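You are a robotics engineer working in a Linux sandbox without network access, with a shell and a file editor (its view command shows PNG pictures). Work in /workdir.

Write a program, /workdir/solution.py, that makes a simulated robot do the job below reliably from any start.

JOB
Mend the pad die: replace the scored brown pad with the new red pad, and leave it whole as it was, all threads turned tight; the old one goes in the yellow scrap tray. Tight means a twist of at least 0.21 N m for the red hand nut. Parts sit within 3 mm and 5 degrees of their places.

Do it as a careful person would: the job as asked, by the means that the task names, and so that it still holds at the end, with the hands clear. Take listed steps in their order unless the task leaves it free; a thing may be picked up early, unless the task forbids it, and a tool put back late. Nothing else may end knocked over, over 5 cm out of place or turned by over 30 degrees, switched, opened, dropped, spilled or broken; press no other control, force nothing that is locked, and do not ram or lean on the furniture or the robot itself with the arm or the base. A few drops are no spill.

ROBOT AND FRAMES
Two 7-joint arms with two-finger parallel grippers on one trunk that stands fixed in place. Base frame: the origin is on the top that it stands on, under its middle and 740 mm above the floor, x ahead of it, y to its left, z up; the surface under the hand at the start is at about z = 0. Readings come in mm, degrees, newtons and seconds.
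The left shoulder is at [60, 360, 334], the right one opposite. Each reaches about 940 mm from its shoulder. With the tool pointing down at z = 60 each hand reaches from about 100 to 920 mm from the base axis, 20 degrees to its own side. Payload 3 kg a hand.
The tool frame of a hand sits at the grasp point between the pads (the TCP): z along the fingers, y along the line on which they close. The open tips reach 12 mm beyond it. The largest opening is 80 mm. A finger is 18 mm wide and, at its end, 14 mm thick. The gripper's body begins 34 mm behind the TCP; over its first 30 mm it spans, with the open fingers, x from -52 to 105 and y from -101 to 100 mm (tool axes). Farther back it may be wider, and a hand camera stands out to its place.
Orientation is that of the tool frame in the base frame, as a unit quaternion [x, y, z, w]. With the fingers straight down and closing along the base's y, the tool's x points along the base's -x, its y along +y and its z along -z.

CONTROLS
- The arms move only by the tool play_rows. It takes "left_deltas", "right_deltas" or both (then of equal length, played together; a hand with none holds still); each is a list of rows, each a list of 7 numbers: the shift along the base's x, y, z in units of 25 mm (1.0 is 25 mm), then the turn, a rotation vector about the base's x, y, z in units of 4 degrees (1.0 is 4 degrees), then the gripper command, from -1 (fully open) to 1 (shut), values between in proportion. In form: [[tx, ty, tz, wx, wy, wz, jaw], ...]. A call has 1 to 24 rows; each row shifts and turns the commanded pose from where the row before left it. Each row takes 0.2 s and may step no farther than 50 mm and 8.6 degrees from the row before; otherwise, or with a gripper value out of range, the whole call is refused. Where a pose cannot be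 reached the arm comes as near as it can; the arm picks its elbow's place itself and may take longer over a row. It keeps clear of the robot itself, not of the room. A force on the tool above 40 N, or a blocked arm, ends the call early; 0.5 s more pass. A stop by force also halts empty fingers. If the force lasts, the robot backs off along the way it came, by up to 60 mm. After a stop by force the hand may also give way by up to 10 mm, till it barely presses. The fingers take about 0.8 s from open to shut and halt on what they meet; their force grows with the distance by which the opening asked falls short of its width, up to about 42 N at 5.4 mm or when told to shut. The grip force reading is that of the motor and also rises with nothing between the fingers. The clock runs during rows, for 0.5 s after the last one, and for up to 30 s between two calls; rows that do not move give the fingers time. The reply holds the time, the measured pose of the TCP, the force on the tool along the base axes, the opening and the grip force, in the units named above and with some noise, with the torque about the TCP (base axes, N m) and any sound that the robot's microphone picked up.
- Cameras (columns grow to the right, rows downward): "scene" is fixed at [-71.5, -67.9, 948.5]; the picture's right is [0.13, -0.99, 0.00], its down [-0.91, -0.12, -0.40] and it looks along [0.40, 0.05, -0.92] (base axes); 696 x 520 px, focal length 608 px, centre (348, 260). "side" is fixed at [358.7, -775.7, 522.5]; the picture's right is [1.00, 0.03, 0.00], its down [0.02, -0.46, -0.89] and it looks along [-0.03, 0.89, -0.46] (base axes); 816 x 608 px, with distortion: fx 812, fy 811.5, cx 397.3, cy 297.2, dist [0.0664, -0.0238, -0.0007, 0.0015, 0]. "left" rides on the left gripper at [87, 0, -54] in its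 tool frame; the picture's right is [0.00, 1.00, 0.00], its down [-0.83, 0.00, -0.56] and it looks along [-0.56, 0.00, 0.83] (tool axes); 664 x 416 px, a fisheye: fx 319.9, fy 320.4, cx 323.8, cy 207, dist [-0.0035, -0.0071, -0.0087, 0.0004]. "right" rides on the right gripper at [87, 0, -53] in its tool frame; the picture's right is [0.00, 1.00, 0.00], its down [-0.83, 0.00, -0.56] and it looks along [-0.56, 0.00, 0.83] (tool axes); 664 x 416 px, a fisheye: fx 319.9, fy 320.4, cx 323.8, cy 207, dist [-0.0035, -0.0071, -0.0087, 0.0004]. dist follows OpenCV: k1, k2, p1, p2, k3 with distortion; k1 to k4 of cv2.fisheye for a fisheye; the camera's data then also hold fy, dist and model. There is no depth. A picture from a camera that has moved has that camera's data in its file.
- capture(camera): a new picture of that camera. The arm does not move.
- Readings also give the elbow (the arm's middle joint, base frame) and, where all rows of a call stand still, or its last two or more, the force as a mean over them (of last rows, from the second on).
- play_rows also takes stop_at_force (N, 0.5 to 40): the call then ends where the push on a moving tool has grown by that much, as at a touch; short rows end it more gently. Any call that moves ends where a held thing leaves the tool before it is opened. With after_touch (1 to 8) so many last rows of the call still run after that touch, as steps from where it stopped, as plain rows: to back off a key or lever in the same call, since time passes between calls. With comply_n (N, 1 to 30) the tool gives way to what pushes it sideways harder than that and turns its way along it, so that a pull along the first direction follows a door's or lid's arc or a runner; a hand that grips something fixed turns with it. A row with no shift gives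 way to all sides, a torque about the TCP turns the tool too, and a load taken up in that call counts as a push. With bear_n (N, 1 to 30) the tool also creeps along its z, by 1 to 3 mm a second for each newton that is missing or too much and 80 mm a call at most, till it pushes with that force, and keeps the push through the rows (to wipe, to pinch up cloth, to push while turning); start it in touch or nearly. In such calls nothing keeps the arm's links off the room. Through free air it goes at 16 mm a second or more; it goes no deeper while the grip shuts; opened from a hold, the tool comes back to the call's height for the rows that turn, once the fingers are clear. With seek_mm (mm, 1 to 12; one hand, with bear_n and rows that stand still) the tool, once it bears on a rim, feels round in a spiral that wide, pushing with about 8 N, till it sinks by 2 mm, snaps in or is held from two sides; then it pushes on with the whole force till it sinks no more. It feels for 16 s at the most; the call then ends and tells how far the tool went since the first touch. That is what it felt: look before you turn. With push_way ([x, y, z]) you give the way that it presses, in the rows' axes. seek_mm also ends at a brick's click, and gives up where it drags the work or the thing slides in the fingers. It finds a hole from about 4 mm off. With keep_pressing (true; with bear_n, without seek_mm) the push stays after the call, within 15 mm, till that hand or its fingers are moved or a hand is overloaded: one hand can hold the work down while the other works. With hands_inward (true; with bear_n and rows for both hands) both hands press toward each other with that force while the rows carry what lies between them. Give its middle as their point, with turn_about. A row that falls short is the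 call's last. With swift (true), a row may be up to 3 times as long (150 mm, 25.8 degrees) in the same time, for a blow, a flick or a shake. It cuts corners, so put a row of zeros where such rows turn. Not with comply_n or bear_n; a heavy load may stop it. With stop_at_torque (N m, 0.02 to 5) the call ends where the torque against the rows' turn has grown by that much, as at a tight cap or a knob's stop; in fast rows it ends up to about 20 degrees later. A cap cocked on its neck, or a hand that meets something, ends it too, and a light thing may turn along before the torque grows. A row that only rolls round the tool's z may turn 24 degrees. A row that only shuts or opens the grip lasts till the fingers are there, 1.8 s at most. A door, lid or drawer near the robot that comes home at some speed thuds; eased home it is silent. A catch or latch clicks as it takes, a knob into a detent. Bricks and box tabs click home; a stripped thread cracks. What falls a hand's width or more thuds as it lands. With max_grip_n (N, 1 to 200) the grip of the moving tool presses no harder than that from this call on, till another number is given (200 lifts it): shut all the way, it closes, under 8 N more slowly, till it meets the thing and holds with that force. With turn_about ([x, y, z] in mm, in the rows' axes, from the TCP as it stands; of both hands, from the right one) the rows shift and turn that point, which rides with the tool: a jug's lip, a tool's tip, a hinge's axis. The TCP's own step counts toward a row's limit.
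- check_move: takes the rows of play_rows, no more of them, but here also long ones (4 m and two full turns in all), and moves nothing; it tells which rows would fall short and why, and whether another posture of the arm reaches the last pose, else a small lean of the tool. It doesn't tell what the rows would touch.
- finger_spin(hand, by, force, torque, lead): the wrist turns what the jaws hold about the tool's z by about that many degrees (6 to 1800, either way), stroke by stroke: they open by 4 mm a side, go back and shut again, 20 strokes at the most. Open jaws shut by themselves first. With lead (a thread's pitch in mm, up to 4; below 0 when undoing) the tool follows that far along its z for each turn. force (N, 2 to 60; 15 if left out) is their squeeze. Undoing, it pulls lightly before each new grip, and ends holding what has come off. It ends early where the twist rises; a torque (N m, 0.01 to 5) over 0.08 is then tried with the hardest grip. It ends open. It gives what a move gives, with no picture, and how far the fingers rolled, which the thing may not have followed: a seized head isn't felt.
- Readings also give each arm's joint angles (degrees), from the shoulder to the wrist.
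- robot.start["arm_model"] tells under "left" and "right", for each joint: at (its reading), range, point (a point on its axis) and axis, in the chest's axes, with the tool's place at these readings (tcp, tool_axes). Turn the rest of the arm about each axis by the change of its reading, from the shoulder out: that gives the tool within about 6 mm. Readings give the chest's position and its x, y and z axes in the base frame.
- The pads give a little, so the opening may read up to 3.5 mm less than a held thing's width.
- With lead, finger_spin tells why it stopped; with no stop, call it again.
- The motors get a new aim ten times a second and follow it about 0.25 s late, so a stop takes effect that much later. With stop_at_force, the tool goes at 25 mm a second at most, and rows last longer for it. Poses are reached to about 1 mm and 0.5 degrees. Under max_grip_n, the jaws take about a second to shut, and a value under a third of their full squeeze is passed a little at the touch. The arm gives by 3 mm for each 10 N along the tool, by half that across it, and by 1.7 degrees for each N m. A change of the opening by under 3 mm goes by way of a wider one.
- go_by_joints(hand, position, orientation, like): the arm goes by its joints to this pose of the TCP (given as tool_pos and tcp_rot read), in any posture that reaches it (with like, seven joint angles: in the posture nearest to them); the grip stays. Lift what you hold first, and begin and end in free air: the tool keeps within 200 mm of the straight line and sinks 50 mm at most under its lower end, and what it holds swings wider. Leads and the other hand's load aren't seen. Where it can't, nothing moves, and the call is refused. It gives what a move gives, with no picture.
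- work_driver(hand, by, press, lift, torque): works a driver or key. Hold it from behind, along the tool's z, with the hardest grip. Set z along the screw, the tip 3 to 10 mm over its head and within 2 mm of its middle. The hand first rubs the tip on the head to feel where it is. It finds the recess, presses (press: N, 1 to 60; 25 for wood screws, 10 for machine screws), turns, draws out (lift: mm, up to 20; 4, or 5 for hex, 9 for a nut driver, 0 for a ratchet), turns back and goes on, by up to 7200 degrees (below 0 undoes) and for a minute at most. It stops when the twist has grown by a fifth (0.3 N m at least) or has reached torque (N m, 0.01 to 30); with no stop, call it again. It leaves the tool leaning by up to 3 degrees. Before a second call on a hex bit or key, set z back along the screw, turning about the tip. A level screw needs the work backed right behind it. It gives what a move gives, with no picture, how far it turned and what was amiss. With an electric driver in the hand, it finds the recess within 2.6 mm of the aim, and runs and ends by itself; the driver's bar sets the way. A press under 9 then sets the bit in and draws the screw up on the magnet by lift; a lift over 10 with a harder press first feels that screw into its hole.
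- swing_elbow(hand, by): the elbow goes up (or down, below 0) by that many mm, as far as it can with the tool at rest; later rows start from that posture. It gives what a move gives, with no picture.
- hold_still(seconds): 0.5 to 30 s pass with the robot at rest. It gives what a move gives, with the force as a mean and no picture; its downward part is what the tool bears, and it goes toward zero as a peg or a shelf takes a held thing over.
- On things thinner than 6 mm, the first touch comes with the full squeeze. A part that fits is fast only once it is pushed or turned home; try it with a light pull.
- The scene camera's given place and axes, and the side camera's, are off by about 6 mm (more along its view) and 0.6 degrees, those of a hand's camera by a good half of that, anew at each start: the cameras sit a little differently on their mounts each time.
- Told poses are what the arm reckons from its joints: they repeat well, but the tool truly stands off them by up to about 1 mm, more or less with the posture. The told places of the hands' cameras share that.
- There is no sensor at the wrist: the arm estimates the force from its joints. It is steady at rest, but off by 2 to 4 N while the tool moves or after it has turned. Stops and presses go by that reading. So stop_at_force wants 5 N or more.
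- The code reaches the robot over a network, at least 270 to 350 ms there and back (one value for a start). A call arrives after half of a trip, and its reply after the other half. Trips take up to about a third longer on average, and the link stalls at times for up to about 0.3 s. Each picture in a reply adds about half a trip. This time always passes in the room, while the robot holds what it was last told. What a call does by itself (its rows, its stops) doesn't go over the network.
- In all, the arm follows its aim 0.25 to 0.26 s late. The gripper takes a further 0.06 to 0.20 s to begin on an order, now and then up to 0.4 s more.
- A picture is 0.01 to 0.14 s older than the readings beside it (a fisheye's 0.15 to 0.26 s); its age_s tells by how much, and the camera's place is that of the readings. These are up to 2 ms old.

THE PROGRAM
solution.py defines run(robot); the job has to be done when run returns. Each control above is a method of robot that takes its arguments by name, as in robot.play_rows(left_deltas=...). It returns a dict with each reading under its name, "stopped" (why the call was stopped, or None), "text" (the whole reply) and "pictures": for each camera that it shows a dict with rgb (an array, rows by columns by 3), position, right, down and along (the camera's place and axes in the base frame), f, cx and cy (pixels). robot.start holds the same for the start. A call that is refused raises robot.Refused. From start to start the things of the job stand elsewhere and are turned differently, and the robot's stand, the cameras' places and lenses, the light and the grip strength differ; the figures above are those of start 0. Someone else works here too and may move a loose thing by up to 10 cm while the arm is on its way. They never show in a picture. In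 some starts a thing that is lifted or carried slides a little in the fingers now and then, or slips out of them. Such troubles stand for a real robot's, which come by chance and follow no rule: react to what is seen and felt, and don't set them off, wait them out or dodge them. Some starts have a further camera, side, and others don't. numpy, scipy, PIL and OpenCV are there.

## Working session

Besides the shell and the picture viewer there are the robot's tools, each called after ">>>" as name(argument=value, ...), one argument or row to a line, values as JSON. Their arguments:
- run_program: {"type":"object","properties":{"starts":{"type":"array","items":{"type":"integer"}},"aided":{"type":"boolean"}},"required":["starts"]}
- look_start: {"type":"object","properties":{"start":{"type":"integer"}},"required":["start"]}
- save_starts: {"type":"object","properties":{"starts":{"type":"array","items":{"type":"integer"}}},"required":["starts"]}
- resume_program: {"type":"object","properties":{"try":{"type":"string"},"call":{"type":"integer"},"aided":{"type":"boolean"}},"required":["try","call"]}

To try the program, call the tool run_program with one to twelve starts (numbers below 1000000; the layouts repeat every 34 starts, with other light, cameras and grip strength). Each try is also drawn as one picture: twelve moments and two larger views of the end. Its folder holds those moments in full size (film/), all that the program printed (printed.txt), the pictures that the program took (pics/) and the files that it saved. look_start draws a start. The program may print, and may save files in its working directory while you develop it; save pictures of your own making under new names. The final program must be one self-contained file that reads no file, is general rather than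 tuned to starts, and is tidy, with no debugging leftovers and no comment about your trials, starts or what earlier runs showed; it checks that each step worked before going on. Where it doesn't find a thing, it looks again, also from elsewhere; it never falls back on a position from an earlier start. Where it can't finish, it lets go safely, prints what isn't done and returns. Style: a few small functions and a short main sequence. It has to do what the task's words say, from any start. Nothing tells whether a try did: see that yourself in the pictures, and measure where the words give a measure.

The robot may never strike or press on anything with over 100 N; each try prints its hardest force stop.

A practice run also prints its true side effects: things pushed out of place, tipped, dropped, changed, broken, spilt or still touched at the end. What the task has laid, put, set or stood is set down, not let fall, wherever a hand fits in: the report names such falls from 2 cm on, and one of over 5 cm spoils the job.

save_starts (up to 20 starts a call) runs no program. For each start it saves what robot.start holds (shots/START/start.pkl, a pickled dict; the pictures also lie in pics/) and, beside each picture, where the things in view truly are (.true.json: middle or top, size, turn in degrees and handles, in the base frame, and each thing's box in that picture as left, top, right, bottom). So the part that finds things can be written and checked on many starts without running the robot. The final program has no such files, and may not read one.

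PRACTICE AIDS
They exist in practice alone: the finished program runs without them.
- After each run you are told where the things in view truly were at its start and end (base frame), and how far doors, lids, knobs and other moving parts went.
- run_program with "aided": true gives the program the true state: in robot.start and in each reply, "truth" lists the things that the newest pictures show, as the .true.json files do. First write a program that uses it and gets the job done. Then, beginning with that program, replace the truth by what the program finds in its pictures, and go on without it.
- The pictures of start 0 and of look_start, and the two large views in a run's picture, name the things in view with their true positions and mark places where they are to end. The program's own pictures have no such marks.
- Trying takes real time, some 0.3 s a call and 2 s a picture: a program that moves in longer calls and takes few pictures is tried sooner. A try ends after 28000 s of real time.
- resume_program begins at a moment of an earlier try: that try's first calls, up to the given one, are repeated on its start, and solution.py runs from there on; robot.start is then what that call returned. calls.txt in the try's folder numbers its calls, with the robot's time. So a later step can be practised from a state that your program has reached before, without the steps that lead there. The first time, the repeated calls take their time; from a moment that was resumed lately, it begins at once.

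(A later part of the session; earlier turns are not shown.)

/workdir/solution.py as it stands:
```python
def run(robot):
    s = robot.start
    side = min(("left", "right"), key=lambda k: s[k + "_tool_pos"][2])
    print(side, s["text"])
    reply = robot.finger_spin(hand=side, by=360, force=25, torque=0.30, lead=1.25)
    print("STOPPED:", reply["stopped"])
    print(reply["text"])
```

>>> resume_program(
  try="076_start314",
  call=336,
)

```text
start 314: the program ran to its end; ended at 803 s after 1 calls; force stops 0; side effects: none; picture: runs/078_start314/film.png
truly, at the start (base frame, mm): new red pad middle [154.0, 30.0, 20.0], turned -20.0 degrees; keeper plate middle [305.0, 40.0, 47.0], turned -90.0 degrees; red hand nut middle [305.0, 126.0, 59.0], turned -90.0 degrees; red hand nut middle [305.0, -46.0, 59.0], turned -90.0 degrees; scored brown pad middle [305.0, 40.0, 48.0], turned -90.0 degrees; yellow scrap tray top [262.0, 206.0, 4.0], turned -157.0 degrees; pad die leaflet middle [526.0, 59.0, 133.0], turned -83.0 degrees; yellow scrap tray middle [262.0, 206.0, 15.0], turned -157.0 degrees
truly, at the end (base frame, mm): new red pad middle [305.0, 40.0, 48.0], turned -90.0 degrees; keeper plate middle [305.0, 41.0, 47.0], turned -90.0 degrees; red hand nut middle [305.0, 126.0, 59.0], turned 86.0 degrees; red hand nut middle [305.0, -46.0, 59.0], turned 53.0 degrees; scored brown pad middle [262.0, 204.0, 24.0], turned 24.0 degrees; yellow scrap tray top [262.0, 206.0, 4.0], turned -157.0 degrees; yellow scrap tray middle [262.0, 206.0, 15.0], turned -157.0 degrees; pad die leaflet middle [526.0, 59.0, 133.0], turned -83.0 degrees
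right t: 785.1
left_tool_pos: [510.5, 359.0, 499.9]
left_tcp_rot: [0.001, 1.0, 0.001, 0.002]
left_contact_force: [-1.1, -1.3, -1.4]
left_ft_torque: [0.1, -0.07, -0.14]
left_opening: 45.6
left_gripper_force: 0.1
left_joint angles: [0.0, -19.6, 0.1, 114.8, 0.0, 84.6, 0.0]
left_elbow: [31.8, 360.2, 658.9]
right_tool_pos: [304.3, 126.2, 66.2]
right_tcp_rot: [0.988, 0.154, -0.001, -0.001]
right_contact_force: [0.6, 1.6, -1.7]
right_ft_torque: [-0.14, 0.1, 0.07]
right_opening: 40.0
right_gripper_force: 0.0
right_joint angles: [36.0, 29.2, 25.2, 126.8, -25.3, 28.8, -116.8]
right_elbow: [217.0, -202.7, 573.8]
right joints allow a turn about the tool's z of: [290.0, -110.0]
chest position: [0.1, -0.1, 333.9]
chest axes: [[1.0, 0.0, 0.0], [0.0, 1.0, 0.0], [0.0, 0.0, 1.0]]
head pan, tilt: [3.9, 57.7]
STOPPED: the twist at the wrist rose to the torque asked for
t: 803.2
left_tool_pos: [510.5, 359.0, 499.9]
left_tcp_rot: [0.001, 1.0, 0.001, 0.002]
left_contact_force: [-1.0, -2.1, -0.1]
left_mean force: [-0.96, -2.02, -0.3]
left_ft_torque: [0.24, -0.05, -0.18]
left_opening: 45.6
left_gripper_force: 0.1
left_joint angles: [0.0, -19.6, 0.1, 114.8, 0.0, 84.6, 0.0]
left_elbow: [31.8, 360.2, 658.9]
right_tool_pos: [304.9, 126.3, 65.2]
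right_tcp_rot: [-0.353, 0.936, 0.0, -0.001]
right_contact_force: [-5.5, 0.9, -1.4]
right_mean force: [-5.26, 1.04, -1.29]
right_ft_torque: [-0.03, -0.51, -0.33]
right_opening: 45.6
right_gripper_force: 0.0
right_joint angles: [63.9, 26.3, -0.5, 127.6, 0.6, 26.2, 21.6]
right_elbow: [155.0, -168.0, 581.0]
chest position: [0.1, -0.1, 333.9]
chest axes: [[1.0, 0.0, 0.0], [0.0, 1.0, 0.0], [0.0, 0.0, 1.0]]
head pan, tilt: [3.9, 57.7]
fingers rolled: 180.0
strokes: 3
stopped: the twist at the wrist rose to the torque asked for
```

```bash
cd /workdir && cp solution_075.py solution.py && cmp solution.py runs/077_start331/solution.py && echo restored && wc -l solution.py
```

```text
restored
1580 solution.py
```

>>> run_program(
  starts=[332,333,334,335,336,337,338,339,340,348],
)

```text
start 332: the program ran to its end; ended at 863 s after 368 calls; force stops 0; side effects: none; picture: runs/079_start332/film.png
truly, at the start (base frame, mm): new red pad middle [454.0, -143.0, 20.0], turned -72.0 degrees; keeper plate middle [355.0, -60.0, 47.0], turned -90.0 degrees; red hand nut middle [355.0, 26.0, 59.0], turned -90.0 degrees; red hand nut middle [355.0, -146.0, 59.0], turned -90.0 degrees; scored brown pad middle [355.0, -60.0, 48.0], turned -90.0 degrees; yellow scrap tray top [365.0, 165.0, 4.0], turned -90.0 degrees; pad die leaflet middle [622.0, -20.0, 133.0], turned -88.0 degrees; blue banded die middle [250.0, -430.0, 32.0], turned -90.0 degrees; yellow scrap tray middle [365.0, 165.0, 15.0], turned -90.0 degrees
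truly, at the end (base frame, mm): new red pad middle [355.0, -60.0, 48.0], turned -90.0 degrees; keeper plate middle [355.0, -60.0, 47.0], turned -90.0 degrees; red hand nut middle [355.0, 26.0, 59.0], turned -13.0 degrees; red hand nut middle [355.0, -146.0, 59.0], turned 88.0 degrees; scored brown pad middle [365.0, 164.0, 24.0], turned -89.0 degrees; yellow scrap tray top [365.0, 165.0, 4.0], turned -90.0 degrees
Trouble: the brown pad left the fingers.
The die is mended.

start 333: the program ran to its end; ended at 812 s after 348 calls; force stops 0; side effects: none; picture: runs/079_start333/film.png
truly, at the start (base frame, mm): new red pad middle [259.0, -6.0, 20.0], turned 81.0 degrees; keeper plate middle [355.0, -60.0, 47.0], turned -90.0 degrees; red hand nut middle [355.0, 26.0, 59.0], turned -90.0 degrees; red hand nut middle [355.0, -146.0, 59.0], turned -90.0 degrees; scored brown pad middle [355.0, -60.0, 48.0], turned -90.0 degrees; yellow scrap tray top [397.0, 104.0, 4.0], turned 126.0 degrees; yellow scrap tray middle [397.0, 104.0, 15.0], turned 126.0 degrees; pad die leaflet middle [604.0, -140.0, 133.0], turned -91.0 degrees; blue banded die middle [250.0, -430.0, 32.0], turned -90.0 degrees; die set-up leaflet middle [624.0, -680.0, 133.0], turned -90.0 degrees; green banded die middle [250.0, -506.0, 32.0], turned -90.0 degrees
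truly, at the end (base frame, mm): new red pad middle [355.0, -60.0, 48.0], turned 90.0 degrees; keeper plate middle [355.0, -60.0, 47.0], turned -90.0 degrees; red hand nut middle [355.0, 26.0, 59.0], turned 29.0 degrees; red hand nut middle [355.0, -146.0, 59.0], turned 50.0 degrees; scored brown pad middle [397.0, 104.0, 24.0], turned -54.0 degrees; yellow scrap tray top [397.0, 104.0, 4.0], turned 126.0 degrees
The die is mended.

start 334: the program ran to its end; ended at 2201 s after 979 calls; force stops 0; side effects: none; picture: runs/079_start334/film.png
truly, at the start (base frame, mm): new red pad middle [262.0, -251.0, 20.0], turned -19.0 degrees; keeper plate middle [355.0, -10.0, 47.0], turned -90.0 degrees; red hand nut middle [355.0, 76.0, 59.0], turned -90.0 degrees; red hand nut middle [355.0, -96.0, 59.0], turned -90.0 degrees; scored brown pad middle [355.0, -10.0, 48.0], turned -90.0 degrees; yellow scrap tray top [343.0, 172.0, 4.0], turned 98.0 degrees; pad die leaflet middle [614.0, 126.0, 133.0], turned -92.0 degrees; yellow scrap tray middle [343.0, 172.0, 15.0], turned 98.0 degrees; blue banded die middle [250.0, -380.0, 32.0], turned -90.0 degrees; green banded die middle [250.0, -456.0, 32.0], turned -90.0 degrees
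truly, at the end (base frame, mm): new red pad middle [355.0, -10.0, 48.0], turned 90.0 degrees; keeper plate middle [355.0, -10.0, 47.0], turned -90.0 degrees; red hand nut middle [355.0, 76.0, 59.0], turned 31.0 degrees; red hand nut middle [355.0, -96.0, 59.0], turned 100.0 degrees; scored brown pad middle [343.0, 173.0, 24.0], turned 99.0 degrees; yellow scrap tray top [343.0, 172.0, 4.0], turned 98.0 degrees
Trouble: the brown pad left the fingers.
Trouble: the brown pad does not come to lie handily.
Trouble: the brown pad does not come to lie handily.
Trouble: the red pad left the fingers.
The die is mended.

start 335: the program ran to its end; ended at 1106 s after 457 calls; force stops 0; side effects: none; picture: runs/079_start335/film.png
truly, at the start (base frame, mm): new red pad middle [320.0, -131.0, 20.0], turned -42.0 degrees; keeper plate middle [355.0, 40.0, 47.0], turned -90.0 degrees; red hand nut middle [355.0, 126.0, 59.0], turned -90.0 degrees; red hand nut middle [355.0, -46.0, 59.0], turned -90.0 degrees; scored brown pad middle [355.0, 40.0, 48.0], turned -90.0 degrees; yellow scrap tray top [365.0, 265.0, 4.0], turned -90.0 degrees; pad die leaflet middle [594.0, 103.0, 133.0], turned -80.0 degrees; yellow scrap tray middle [365.0, 265.0, 15.0], turned -90.0 degrees
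truly, at the end (base frame, mm): new red pad middle [355.0, 40.0, 48.0], turned -90.0 degrees; keeper plate middle [355.0, 40.0, 47.0], turned -90.0 degrees; red hand nut middle [355.0, 126.0, 59.0], turned -96.0 degrees; red hand nut middle [355.0, -46.0, 59.0], turned 58.0 degrees; scored brown pad middle [367.0, 263.0, 24.0], turned -90.0 degrees; yellow scrap tray top [366.0, 265.0, 4.0], turned -90.0 degrees
Trouble: the left nut left the fingers.
Trouble: the red pad left the fingers.
Trouble: the red pad left the fingers.
The die is mended.

start 336: the program ran to its end; ended at 795 s after 349 calls; force stops 0; side effects: none; picture: runs/079_start336/film.png
truly, at the start (base frame, mm): new red pad middle [192.0, -38.0, 20.0], turned -39.0 degrees; keeper plate middle [355.0, -60.0, 47.0], turned -90.0 degrees; red hand nut middle [355.0, 26.0, 59.0], turned -90.0 degrees; red hand nut middle [355.0, -146.0, 59.0], turned -90.0 degrees; scored brown pad middle [355.0, -60.0, 48.0], turned -90.0 degrees; yellow scrap tray top [365.0, 165.0, 4.0], turned -90.0 degrees; pad die leaflet middle [576.0, -171.0, 133.0], turned -94.0 degrees; yellow scrap tray middle [365.0, 165.0, 15.0], turned -90.0 degrees; blue banded die middle [250.0, -430.0, 32.0], turned -90.0 degrees; die set-up leaflet middle [624.0, -680.0, 133.0], turned -90.0 degrees
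truly, at the end (base frame, mm): new red pad middle [355.0, -60.0, 48.0], turned -90.0 degrees; keeper plate middle [355.0, -60.0, 47.0], turned -90.0 degrees; red hand nut middle [355.0, 26.0, 59.0], turned 73.0 degrees; red hand nut middle [355.0, -146.0, 59.0], turned -59.0 degrees; scored brown pad middle [366.0, 167.0, 24.0], turned -90.0 degrees; yellow scrap tray top [365.0, 165.0, 4.0], turned -90.0 degrees
The die is mended.

start 337: the program ran to its end; ended at 859 s after 362 calls; force stops 0; side effects: none; picture: runs/079_start337/film.png
truly, at the start (base frame, mm): new red pad middle [299.0, -130.0, 20.0], turned 73.0 degrees; keeper plate middle [305.0, 90.0, 47.0], turned -90.0 degrees; red hand nut middle [305.0, 176.0, 59.0], turned -90.0 degrees; red hand nut middle [305.0, 4.0, 59.0], turned -90.0 degrees; scored brown pad middle [305.0, 90.0, 48.0], turned -90.0 degrees; yellow scrap tray top [182.0, 43.0, 4.0], turned -6.0 degrees; pad die leaflet middle [537.0, 181.0, 133.0], turned -88.0 degrees; die set-up leaflet middle [574.0, -530.0, 133.0], turned -90.0 degrees
truly, at the end (base frame, mm): new red pad middle [305.0, 90.0, 48.0], turned 90.0 degrees; keeper plate middle [305.0, 90.0, 47.0], turned -90.0 degrees; red hand nut middle [305.0, 176.0, 59.0], turned 40.0 degrees; red hand nut middle [305.0, 4.0, 59.0], turned 99.0 degrees; scored brown pad middle [182.0, 44.0, 24.0], turned -6.0 degrees; yellow scrap tray top [182.0, 43.0, 4.0], turned -6.0 degrees
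The die is mended.

start 338: the program ran to its end; ended at 784 s after 347 calls; force stops 0; side effects: none; picture: runs/079_start338/film.png
truly, at the start (base frame, mm): new red pad middle [235.0, -201.0, 20.0], turned 99.0 degrees; keeper plate middle [355.0, 40.0, 47.0], turned -90.0 degrees; red hand nut middle [355.0, 126.0, 59.0], turned -90.0 degrees; red hand nut middle [355.0, -46.0, 59.0], turned -90.0 degrees; scored brown pad middle [355.0, 40.0, 48.0], turned -90.0 degrees; yellow scrap tray top [232.0, 10.0, 4.0], turned 57.0 degrees; pad die leaflet middle [553.0, -11.0, 133.0], turned -90.0 degrees; die set-up leaflet middle [624.0, -580.0, 133.0], turned -90.0 degrees
truly, at the end (base frame, mm): new red pad middle [355.0, 40.0, 48.0], turned 90.0 degrees; keeper plate middle [355.0, 40.0, 47.0], turned -90.0 degrees; red hand nut middle [355.0, 126.0, 59.0], turned 34.0 degrees; red hand nut middle [355.0, -46.0, 59.0], turned -13.0 degrees; scored brown pad middle [231.0, 9.0, 24.0], turned -122.0 degrees; yellow scrap tray top [232.0, 10.0, 4.0], turned 57.0 degrees
The die is mended.

start 339: the program ran to its end; ended at 817 s after 343 calls; force stops 0; side effects: none; picture: runs/079_start339/film.png
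truly, at the start (base frame, mm): new red pad middle [330.0, -170.0, 20.0], turned -129.0 degrees; keeper plate middle [355.0, 40.0, 47.0], turned -90.0 degrees; red hand nut middle [355.0, 126.0, 59.0], turned -90.0 degrees; red hand nut middle [355.0, -46.0, 59.0], turned -90.0 degrees; scored brown pad middle [355.0, 40.0, 48.0], turned -90.0 degrees; yellow scrap tray top [250.0, 70.0, 4.0], turned -83.0 degrees; pad die leaflet middle [569.0, -74.0, 133.0], turned -88.0 degrees; yellow scrap tray middle [250.0, 70.0, 15.0], turned -83.0 degrees
truly, at the end (base frame, mm): new red pad middle [355.0, 40.0, 48.0], turned -90.0 degrees; keeper plate middle [355.0, 40.0, 47.0], turned -90.0 degrees; red hand nut middle [355.0, 126.0, 59.0], turned -33.0 degrees; red hand nut middle [355.0, -46.0, 59.0], turned -63.0 degrees; scored brown pad middle [251.0, 70.0, 24.0], turned -83.0 degrees; yellow scrap tray top [250.0, 70.0, 4.0], turned -83.0 degrees
The die is mended.

start 340: the program ran to its end; ended at 804 s after 353 calls; force stops 0; side effects: none; picture: runs/079_start340/film.png
truly, at the start (base frame, mm): new red pad middle [239.0, -186.0, 20.0], turned -50.0 degrees; keeper plate middle [355.0, -60.0, 47.0], turned -90.0 degrees; red hand nut middle [355.0, 26.0, 59.0], turned -90.0 degrees; red hand nut middle [355.0, -146.0, 59.0], turned -90.0 degrees; scored brown pad middle [355.0, -60.0, 48.0], turned -90.0 degrees; yellow scrap tray top [365.0, 165.0, 4.0], turned -90.0 degrees; pad die leaflet middle [572.0, -153.0, 133.0], turned -103.0 degrees; blue banded die middle [250.0, -430.0, 32.0], turned -90.0 degrees; yellow scrap tray middle [365.0, 165.0, 15.0], turned -90.0 degrees; green banded die middle [250.0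, -506.0, 32.0], turned -90.0 degrees
truly, at the end (base frame, mm): new red pad middle [355.0, -60.0, 48.0], turned -90.0 degrees; keeper plate middle [356.0, -60.0, 47.0], turned -90.0 degrees; red hand nut middle [355.0, 26.0, 59.0], turned 74.0 degrees; red hand nut middle [355.0, -146.0, 59.0], turned 53.0 degrees; scored brown pad middle [367.0, 167.0, 24.0], turned -90.0 degrees; yellow scrap tray top [365.0, 165.0, 4.0], turned -90.0 degrees
The die is mended.

start 348: the program ran to its end; ended at 818 s after 345 calls; force stops 0; side effects: none; picture: runs/079_start348/film.png
truly, at the start (base frame, mm): new red pad middle [154.0, 30.0, 20.0], turned -20.0 degrees; keeper plate middle [305.0, 40.0, 47.0], turned -90.0 degrees; red hand nut middle [305.0, 126.0, 59.0], turned -90.0 degrees; red hand nut middle [305.0, -46.0, 59.0], turned -90.0 degrees; scored brown pad middle [305.0, 40.0, 48.0], turned -90.0 degrees; yellow scrap tray top [262.0, 206.0, 4.0], turned -157.0 degrees; pad die leaflet middle [526.0, 59.0, 133.0], turned -83.0 degrees; yellow scrap tray middle [262.0, 206.0, 15.0], turned -157.0 degrees
truly, at the end (base frame, mm): new red pad middle [305.0, 40.0, 48.0], turned -90.0 degrees; keeper plate middle [305.0, 41.0, 47.0], turned -90.0 degrees; red hand nut middle [305.0, 126.0, 59.0], turned 85.0 degrees; red hand nut middle [305.0, -46.0, 59.0], turned 141.0 degrees; scored brown pad middle [260.0, 207.0, 24.0], turned 24.0 degrees; yellow scrap tray top [262.0, 206.0, 4.0], turned -157.0 degrees
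The die is mended.
```

View /workdir/runs/079_start334/film.png

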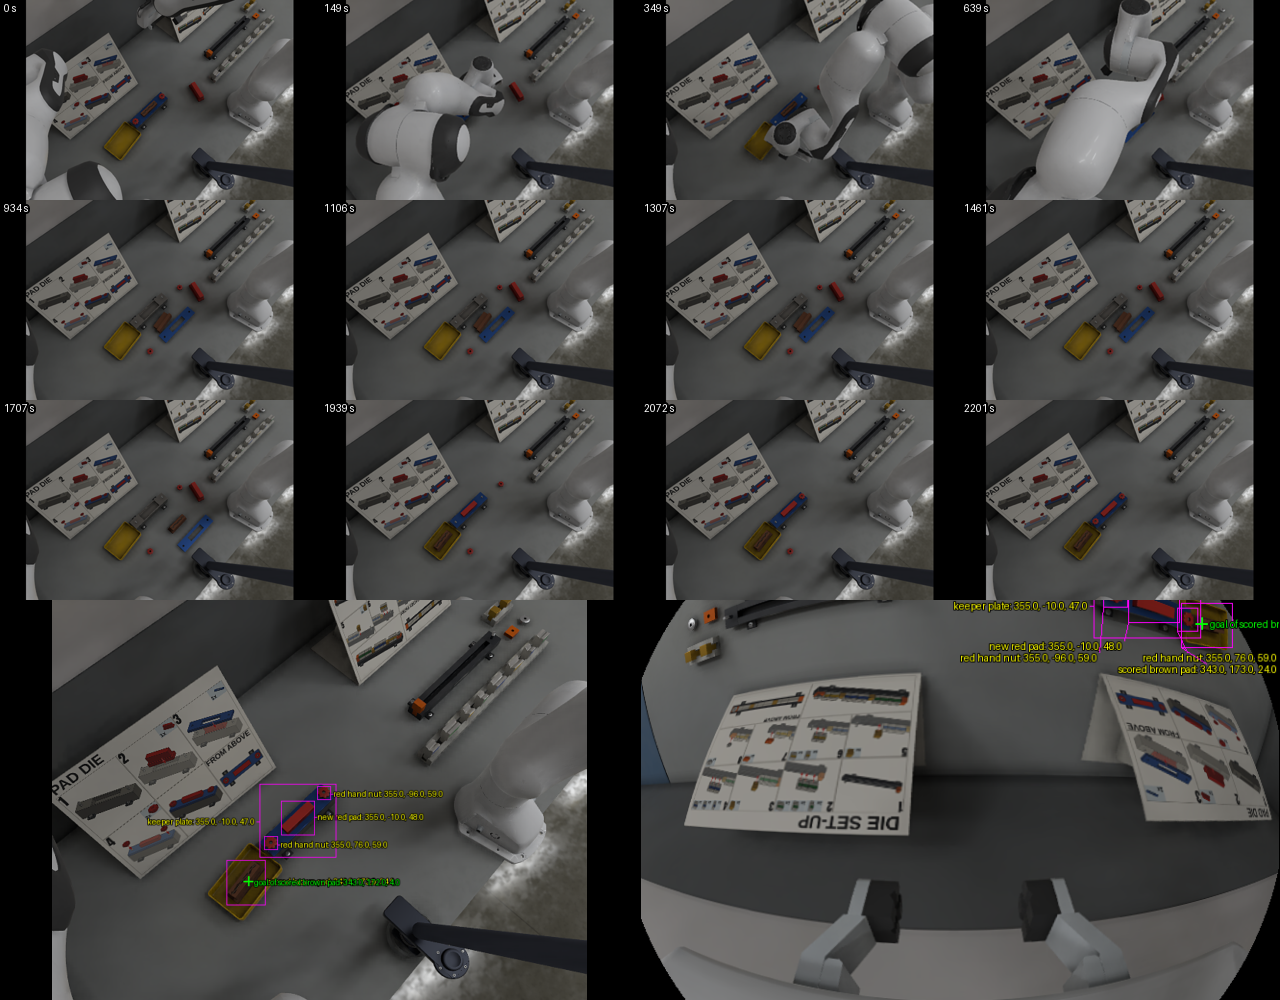

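```bash
cd /workdir && ls src; ls runs/079_start334/pics | grep png | wc -l; grep -c finger_spin runs/079_*/calls.txt; n=$(grep -n "come to lie handily" solution.py | cut -d: -f1); sed -n "$((n-330)),$((n+60))p" solution.py
```

```text
a_geometry.py
b_models.py
c_vision.py
d_arm.py
e_bench.py
f_handling.py
g_job.py
z_dev.py
186
runs/079_start332/calls.txt:2
runs/079_start333/calls.txt:2
runs/079_start334/calls.txt:2
runs/079_start335/calls.txt:2
runs/079_start336/calls.txt:2
runs/079_start337/calls.txt:2
runs/079_start338/calls.txt:2
runs/079_start339/calls.txt:2
runs/079_start340/calls.txt:2
runs/079_start348/calls.txt:2
        raise Trouble(f"the {part.name} is nowhere to be seen")

    def survey(self):
        """Look over the table for what has moved, and hunt for what is missing."""
        view = self.overview()
        contrast, leaflet = search_leaflet([self.without_arms(view)], self.die)
        if contrast > CLEAR_EDGE:
            self.leaflet = leaflet
        self.track(view)
        missing = [part for part in self.parts if part.at is None]
        if not missing:
            self.table.update(self.without_arms(view), self.placed())
        for part in missing:
            part.at = self.hunt(part)
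            self.park()

    def on_die(self, part):
        seats = NUT_SEATS if part.kind is NUT else [PAD_SEAT, KEEPER_SEAT]
        return part.at is not None and tilt_of(part.at) < 15 and any(
            near(part.at, self.die @ seat, THREAD_LENGTH + 3, 180) for seat in seats)


def calibrate(views, die):
    """Fit the die's place and the correction of a hand camera's mounting to each other."""

    def unpack(values):
        return (moved(np.eye(4), values[:3], values[3:6]),
                die @ pose(values[6], values[7], 0, values[8]), values[9:])

    def errors(values):
        correction, *state = unpack(values)
        parts = assembled(*state)
        return np.concatenate([misfit(view, match, parts[k][1], camera @ correction)
                               for view, camera, k, match in matches] + [values / doubt])

    cameras, values = [view.at for view in views], np.zeros(11)
    doubt = np.array([5, 5, 5, 0.5, 0.5, 0.5, 10, 10, 5, 20, 20])
    for reach in (28, 18, 10, 6, 3, 3):
        correction, *state = unpack(values)
        matches = []
        for view, camera in zip(views, cameras):
            view.at = camera @ correction
            matches += [(view, camera, k, match_outline(view, *part, reach))
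                        for k, part in enumerate(assembled(*state))]
        values = least_squares(errors, values, loss="cauchy", f_scale=reach / 5, max_nfev=20).x
    left_over = abs(errors(values))
    if len(left_over) < 100 * len(views) or np.median(left_over) > 0.8:
        raise Trouble("the close pictures of the die do not agree")
    return unpack(values)


def first_look(bench):
    """Rough poses of the die and the leaflet, and whether the die's comes from the overview."""
    views, found = [], False
    for view in bench.all_views():
        if not found:
            score, die = search_die(view)
            found, from_overview = score > 0.55, not views
        views.append(bench.without_arms(view))
        if found:
            contrast, leaflet = search_leaflet(views, die)
            if contrast > CLEAR_EDGE:
                break
    if not found:
        raise Trouble("the die is nowhere to be seen")
    return die, leaflet, from_overview


def find_die(bench):
    """Find the die, and set every camera right by it."""
    rough, bench.leaflet, from_overview = first_look(bench)
    bench.die = rough
    for arm in bench.arms:
        views = []
        for x, y, z, turn in CALIBRATION_VIEWS:
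            bench.travel(arm, arm.over(bench.die[:3, 3] + (x, y * arm.sign, z), turn * arm.sign))
            views.append(arm.view())
        score, die = max(map(search_die, views), key=first)
        if score < 0.5:
            raise Trouble("the die is not under the hand")
        correction, die, nut_yaws = calibrate(views, die)
        arm.mounting = arm.mounting @ correction
        if arm is bench.arms[0]:
            bench.die = die
        arm.offset = arm.offset + difference(die, bench.die)[0]
    for part, (_, at, _) in zip(bench.parts, assembled(bench.die, nut_yaws)):
        part.at = at
    correction = bench.die @ inv(rough)
    bench.leaflet = correction @ bench.leaflet
    if from_overview:
        bench.scene_correction = correction @ bench.scene_correction


def find_loose_things(bench):
    """Find the tray and the new pad, and map the table from above and from both hands."""
    views, loose = [], [bench.tray, bench.new_pad]
    for view in bench.all_views():
        views.append(view)
        for part in loose:
            part.at = bench.seen_at(part, view)
        loose = [part for part in loose if part.at is None]
        if len(views) > 2 and not loose:
            break
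    else:
        raise Trouble(f"the {loose[0].name} is nowhere to be seen")
    for view in reversed(views):
        bench.table.update(bench.without_arms(view), bench.placed())


# ---------------------------------------------------------------- planning a grasp

MOST_LEAN = 62          # of the tool from straight down
NARROW = 25             # the fingers square a part up to this width, however it slants
FINGERTIPS = np.array(ring(-9, 9, -1, 1, 12))

LEANS = (0, -15, 15, -30, 30, -45, 45)

# The tool's pose in the part's frame and the width between the fingers: first as they come round
# the part, then once they have squared it.
Hold = collections.namedtuple("Hold", "cost approach span grasp width")
Plan = collections.namedtuple("Plan", "arm hold opening goal release")

# Room round the hand, beside the fingers, and the height that unknown things are taken to have.
Clearance = collections.namedtuple("Clearance", "cost margin extras unknown_height")
ROOMY = Clearance(0, 8, (20, 14), 90)
SNUG = Clearance(8, 2, (20, 14, 10), 62)
TIGHT = Clearance(40, 0.5, (20, 14, 10, 6), 0)


def level_holds(cost, part, tool, width, slant):
    """The holds that come of rolling a slanting tool pose until the fingers close level."""
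    level = moved(tool, turn=-slant * pose(yaw=yaw_of(tool))[:3, 0])
    lasting = np.radians(abs(slant)) if abs(slant) > 15 and width > NARROW else 0
    floor = max(transform(part.at, part.kind.shape.corners)[:, 2].min(), 0) + 1.5
    least = max(floor - transform(level, FINGERTIPS)[:, 2].min(), -width / 2 * np.sin(lasting))
    for rise in (0, 5, 10) if lasting else (0,):
        approach, squared = (inv(part.at) @ raised(at, least + rise) for at in (level, tool))
        _, across, deep = transform(inv(approach), part.kind.shape.points).T
        span = int(2 * abs(across[deep < 12]).max(initial=width / 2))
        yield Hold(cost + 4 * rise, approach, span,
                   approach if lasting else squared, int(width * np.cos(lasting)))


def holds(part, leans=(0,), most_slant=46):
    """Ways to take a part as it lies."""
    kind, found = part.kind, []
    for (grip, width), turn, shift, lean in itertools.product(
            kind.grips, range(0, 360, kind.period), kind.shifts, leans):
        grasp = pose(yaw=turn) @ grip @ pose(shift, pitch=lean) @ FINGERS_DOWN
        tool = part.at @ grasp
        slant = np.degrees(np.arcsin(np.clip(tool[2, 1], -1, 1)))
        cost = (shift / 10) ** 2 + (lean / 8) ** 2 + abs(slant)
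        if tilt_of(tool @ FINGERS_DOWN) < MOST_LEAN:
            if kind is KEEPER and abs(slant) > 15:
                found.append(Hold(cost, grasp, width + 8, grasp, width))
            if abs(slant) < (most_slant if width > NARROW else 46):
                found += level_holds(cost, part, tool, width, slant)
    return found


def alike(kind, at, cost=0):
    """(cost, pose) for a goal, and for the goals turned from it that look the same."""
    return [(cost * (turn > 0), at @ pose(yaw=turn)) for turn in range(0, 360, kind.period)]


def free_spots(bench, part, lie=UPRIGHT):
    """(cost, pose) for places on the bare table where a part can wait, and be taken up again."""
    shape, (grip, width), others = part.kind.shape, part.kind.grips[0], bench.placed(part)
    if part.kind is NUT and bench.on_die(bench.keeper):
        others += [(KEEPER.shape, at) for _, at in free_spots(bench, bench.keeper)[:1]]
    spots = []
    for x, y, turn in itertools.product(
            range(130, 521, 30), range(-300, 391, 30), range(0, part.kind.period, 45)):
        at = shape.standing(pose(x, y, yaw=yaw_of(bench.die) + turn), 0)
        room = bench.table.room(transform(at, shape.points))
        if room > 12 and all(norm((x, y) - arm.shoulder) > 225 for arm in bench.arms):
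            room = min(room, gap((shape, at), others))
            cost = (norm((x, y) - part.at[:2, 3]) / 50 + max(x - bench.die[0, 3], 0) / 25
                    + (max(55 - room, 0) / 15) ** 2 + bool(turn)
                    + min(arm.strain(arm.over((x, y, 0))) for arm in bench.arms))
            spots += [(cost, goal) for _, goal in alike(part.kind, at) if room > 12]
    roomy = ((cost, shape.standing(at @ lie, 0))
             for clearance in (ROOMY, SNUG) for cost, at in sorted(spots, key=first)
             if finger_opening(bench, part, at @ grip @ FINGERS_DOWN, width, clearance))
    return list(itertools.islice(roomy, 64))


def finger_opening(bench, part, tool, width, clearance, span=0):
    """How wide to open round a part at this tool pose; None if the hand can't come down to it."""
    shut, others = hand_shape(width), bench.obstacles(part)
    if transform(tool, shut.corners)[:, 2].min() > 0 and gap((shut, tool), others) > 0:
        for extra in clearance.extras:
            opening = min(max(width, span) + extra, 80)
            hand = hand_shape(opening, clearance.margin)
            points = transform(tool, hand.points)
            if (transform(tool, hand_shape(opening).corners)[:, 2].min() > -0.5
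                    and bench.table.room(points[points[:, 2] < clearance.unknown_height]) > 0
                    and all(gap((hand, raised(tool, z)), others) > 0 for z in range(0, 50, 9))):
                return opening
    return None


def overhung(bench, part, at):
    """True if a part cannot be lifted straight up from this pose."""
    return any(gap((part.kind.shape, raised(at, z)), bench.placed(part)) <= 0 for z in (30, 60, 90))


def choose(bench, part, arms, ways, goals):
    """The easiest plan, clear and in reach, for taking a part to one of the goals, or None."""
    options, openings, in_reach = [], {}, {}
    for arm, hold in itertools.product(arms, ways):
        cost = hold.cost + arm.strain(part.at @ hold.approach)
        for goal_cost, goal in goals:
            if tilt_of(goal @ hold.grasp @ FINGERS_DOWN) < MOST_LEAN:
                total = cost + goal_cost + arm.strain(goal @ hold.grasp)
                options += [(total + clearance.cost, clearance, arm, hold, goal)
                            for clearance in (ROOMY, SNUG, TIGHT)]

    def opening_at(tool, hold, clearance):
        key = tool.tobytes(), clearance
        if key not in openings:
            openings[key] = finger_opening(bench, part, tool, hold.width, clearance, hold.span)
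        return openings[key]

    def reachable(arm, tool):
        key = arm, tool.tobytes()
        if key not in in_reach:
            in_reach[key] = arm.can_reach(raised(tool, LOOK_HEIGHT), tool)
        return in_reach[key]

    for _, clearance, arm, hold, goal in sorted(options, key=first):
        start, end = part.at @ hold.approach, goal @ hold.grasp
        opening = arm.opening if arm.load else opening_at(start, hold, clearance)
        release = opening and opening_at(end, hold, clearance)
        if release and (arm.load or reachable(arm, start)) and reachable(arm, end):
            return Plan(arm, hold, opening, goal, release)
    return None


# ---------------------------------------------------------------- picking up and setting down

def look_at(bench, part, view):
    seen = bench.seen_at(part, view)
    if seen is None:
        part.lose()
        raise Trouble(f"the {part.name} is not where it was")
    part.at = seen


def still_there(bench, part, view):
    """False if a picture with a free view of a loose part's place does not show it there."""
    points = transform(part.at, part.kind.shape.points)
    in_view, unhidden = (view.shows(points, others).mean() for others in ([], bench.placed(part)))
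    if bench.on_die(part) or unhidden < max(0.3, 0.9 * in_view):
        return True
    seen = bench.seen_at(part, view)
    return seen is not None and near(seen, part.at, 3 if part.kind is NUT else 8, 25)


def reach_for(bench, part, goals, ways=holds):
    """Bring open fingers round a part, following it if it moves; gives the plan, or None."""
    arms = bench.arms
    for _ in range(5):
        if overhung(bench, part, part.at):
            bench.park()
            return None
        untried = [hold for hold in ways(part)
                   if not any(near(part.at @ hold.approach, at, 10, 20) for at in part.tried)]
        plan = choose(bench, part, arms, untried, goals())
        if not plan and arms is bench.arms:
            return None
        if not plan:
            bench.park()
            arms = bench.arms
            continue
        arm, planned = plan.arm, part.at
        arms, arm.jaw = [arm], 1 - plan.opening / 40
        bench.travel(arm, raised(planned @ plan.hold.approach, LOOK_HEIGHT))
        part.tried.append(planned @ plan.hold.approach)
        look_at(bench, part, arm.view())
        if not near(part.at, planned, 4, 25 if part.kind is NUT else 4):
            part.tried.pop()
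        elif arm.feel_to(part.at @ plan.hold.approach) or not still_there(bench, part, arm.view()):
            arm.go(raised(arm.tool, LOOK_HEIGHT))
        else:
            return plan
    raise Trouble(f"the fingers did not get round the {part.name}")


def check_hold(bench, arm, view):
    """See how the held part sits in the fingers now."""
    part, view, best = arm.load, view.ignoring(bench.lookalikes(arm.load)), (0, arm.load.at)
    slide = part.kind.slide if tilt_of(arm.grasp @ FINGERS_DOWN) < 10 else Kind.slide
    for swing in (0, -20, 20, -40, 40, -60, 60):
        at = fit([view], part.kind, arm.tool @ pose(pitch=swing) @ inv(arm.grasp),
                 bench.placed(part), slide, steps=(24, 12, 6, 3, 3), axes=arm.tool[:3, :3])
        best = max(best, (bench.likeness(part, at, view), at), key=first)
        if best[0] > 0.78:
            break
    part.at, arm.grasp = best[1], inv(best[1]) @ arm.tool


def take(bench, part, plan):
    """Close the fingers that stand round a part, and lift it."""
    arm = plan.arm
    if part.kind is NUT and bench.on_die(part):
        unscrew(bench, arm, part)
    arm.set_jaws(0)
    if not plan.hold.width - 4 < arm.opening < plan.hold.span + 4:
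        arm.release(plan.opening)
        if not bench.on_die(part):
            part.lose()
        raise Trouble(f"the fingers did not close rightly on the {part.name}")
    arm.load, arm.grasp, low = part, plan.hold.grasp, arm.tool
    if all(arm.play(arm.rows([raised(low, LIFT)], step=5), stop_at_force=20) for _ in range(3)):
        arm.feel_to(low)
        arm.release(plan.opening)
        raise Trouble(f"the {part.name} sticks")
    part.tried.clear()
    check_hold(bench, arm, arm.view())
    return arm


def pick_up(bench, part, goals):
    """Take a part so that it can go to one of the goals; gives the arm that holds it."""
    for _ in range(5):
        plan = reach_for(bench, part, goals)
        if plan:
            return take(bench, part, plan)
        make_handier(bench, part)
    raise Trouble(f"the {part.name} does not come to lie handily")


def lower(bench, arm, goals):
    """Carry the held part to one of its goals and lower it until it rests there; gives the plan."""
    part = arm.load
    for _ in range(4):
        hold = Hold(0, arm.grasp, round(arm.opening), arm.grasp, round(arm.opening))
        plan = choose(bench, part, [arm], [hold], [(cost + 50 * short, raised(at, short))
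                                                   for cost, at in goals() for short in (0, 5)])
        if not plan:
            raise Trouble(f"there is no clear way to set the {part.name} down")
        bench.travel(arm, raised(plan.goal @ arm.grasp, LIFT))
        view = arm.view()
        check_hold(bench, arm, view)
        if bench.track(view, part):
            continue
        arm.go(raised(plan.goal @ arm.grasp, LIFT - 8))
        arm.feel_to(plan.goal @ arm.grasp)
        if part.at[2, 3] - plan.goal[2, 3] > 6 and part.kind is not NUT:
            arm.play([[0] * 6 + [arm.jaw]] * 2, bear_n=8, seek_mm=4, push_way=[0, 0, -1])
        if abs(part.at[2, 3] - plan.goal[2, 3]) < 8:
            part.at = plan.goal
            return plan
        arm.go(at_height(arm.tool, (plan.goal @ arm.grasp)[2, 3] + LIFT))
    raise Trouble(f"the {part.name} does not go down into its place")


def set_down(bench, arm, goals):
    arm.release(lower(bench, arm, goals).release)


def check_seated(bench, part, view):
    """See that a part on the die sits where it is taken to be."""
    seated, proud = (bench.likeness(part, raised(part.at, z), view) for z in (0, 6))
    if seated < max(0.65, proud - 0.04):
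        raise Trouble(f"the {part.name} is not in its seat")


def transfer(bench, part, goals):
    """Move a part to one of the goals, and see that it has stayed there."""
    arm = pick_up(bench, part, goals)
    set_down(bench, arm, goals)
    check = check_seated if bench.on_die(part) else look_at
    check(bench, part, arm.view())


# ---------------------------------------------------------------- parts that lie awkwardly

MEETING_PLACE = pose(470, -60, 420)     # where one hand passes a part to the other
STAND_OFF = pose(z=-120)


def second_grasp(kind, grasp, width, room):
    """A grasp from the part's top that leaves room for a hand that has it already, or None."""
    (grip, top_width), giver = kind.grips[0], [(hand_shape(width + 20), grasp)]
    grasps = [pose(yaw=turn) @ grip @ place @ FINGERS_DOWN
              for place in (UPRIGHT, pose(kind.shifts[-1], pitch=45))
              for turn in range(0, 360, kind.period)]
    return next((at for at in grasps if gap((hand_shape(top_width + 20), at), giver) > room), None)
```

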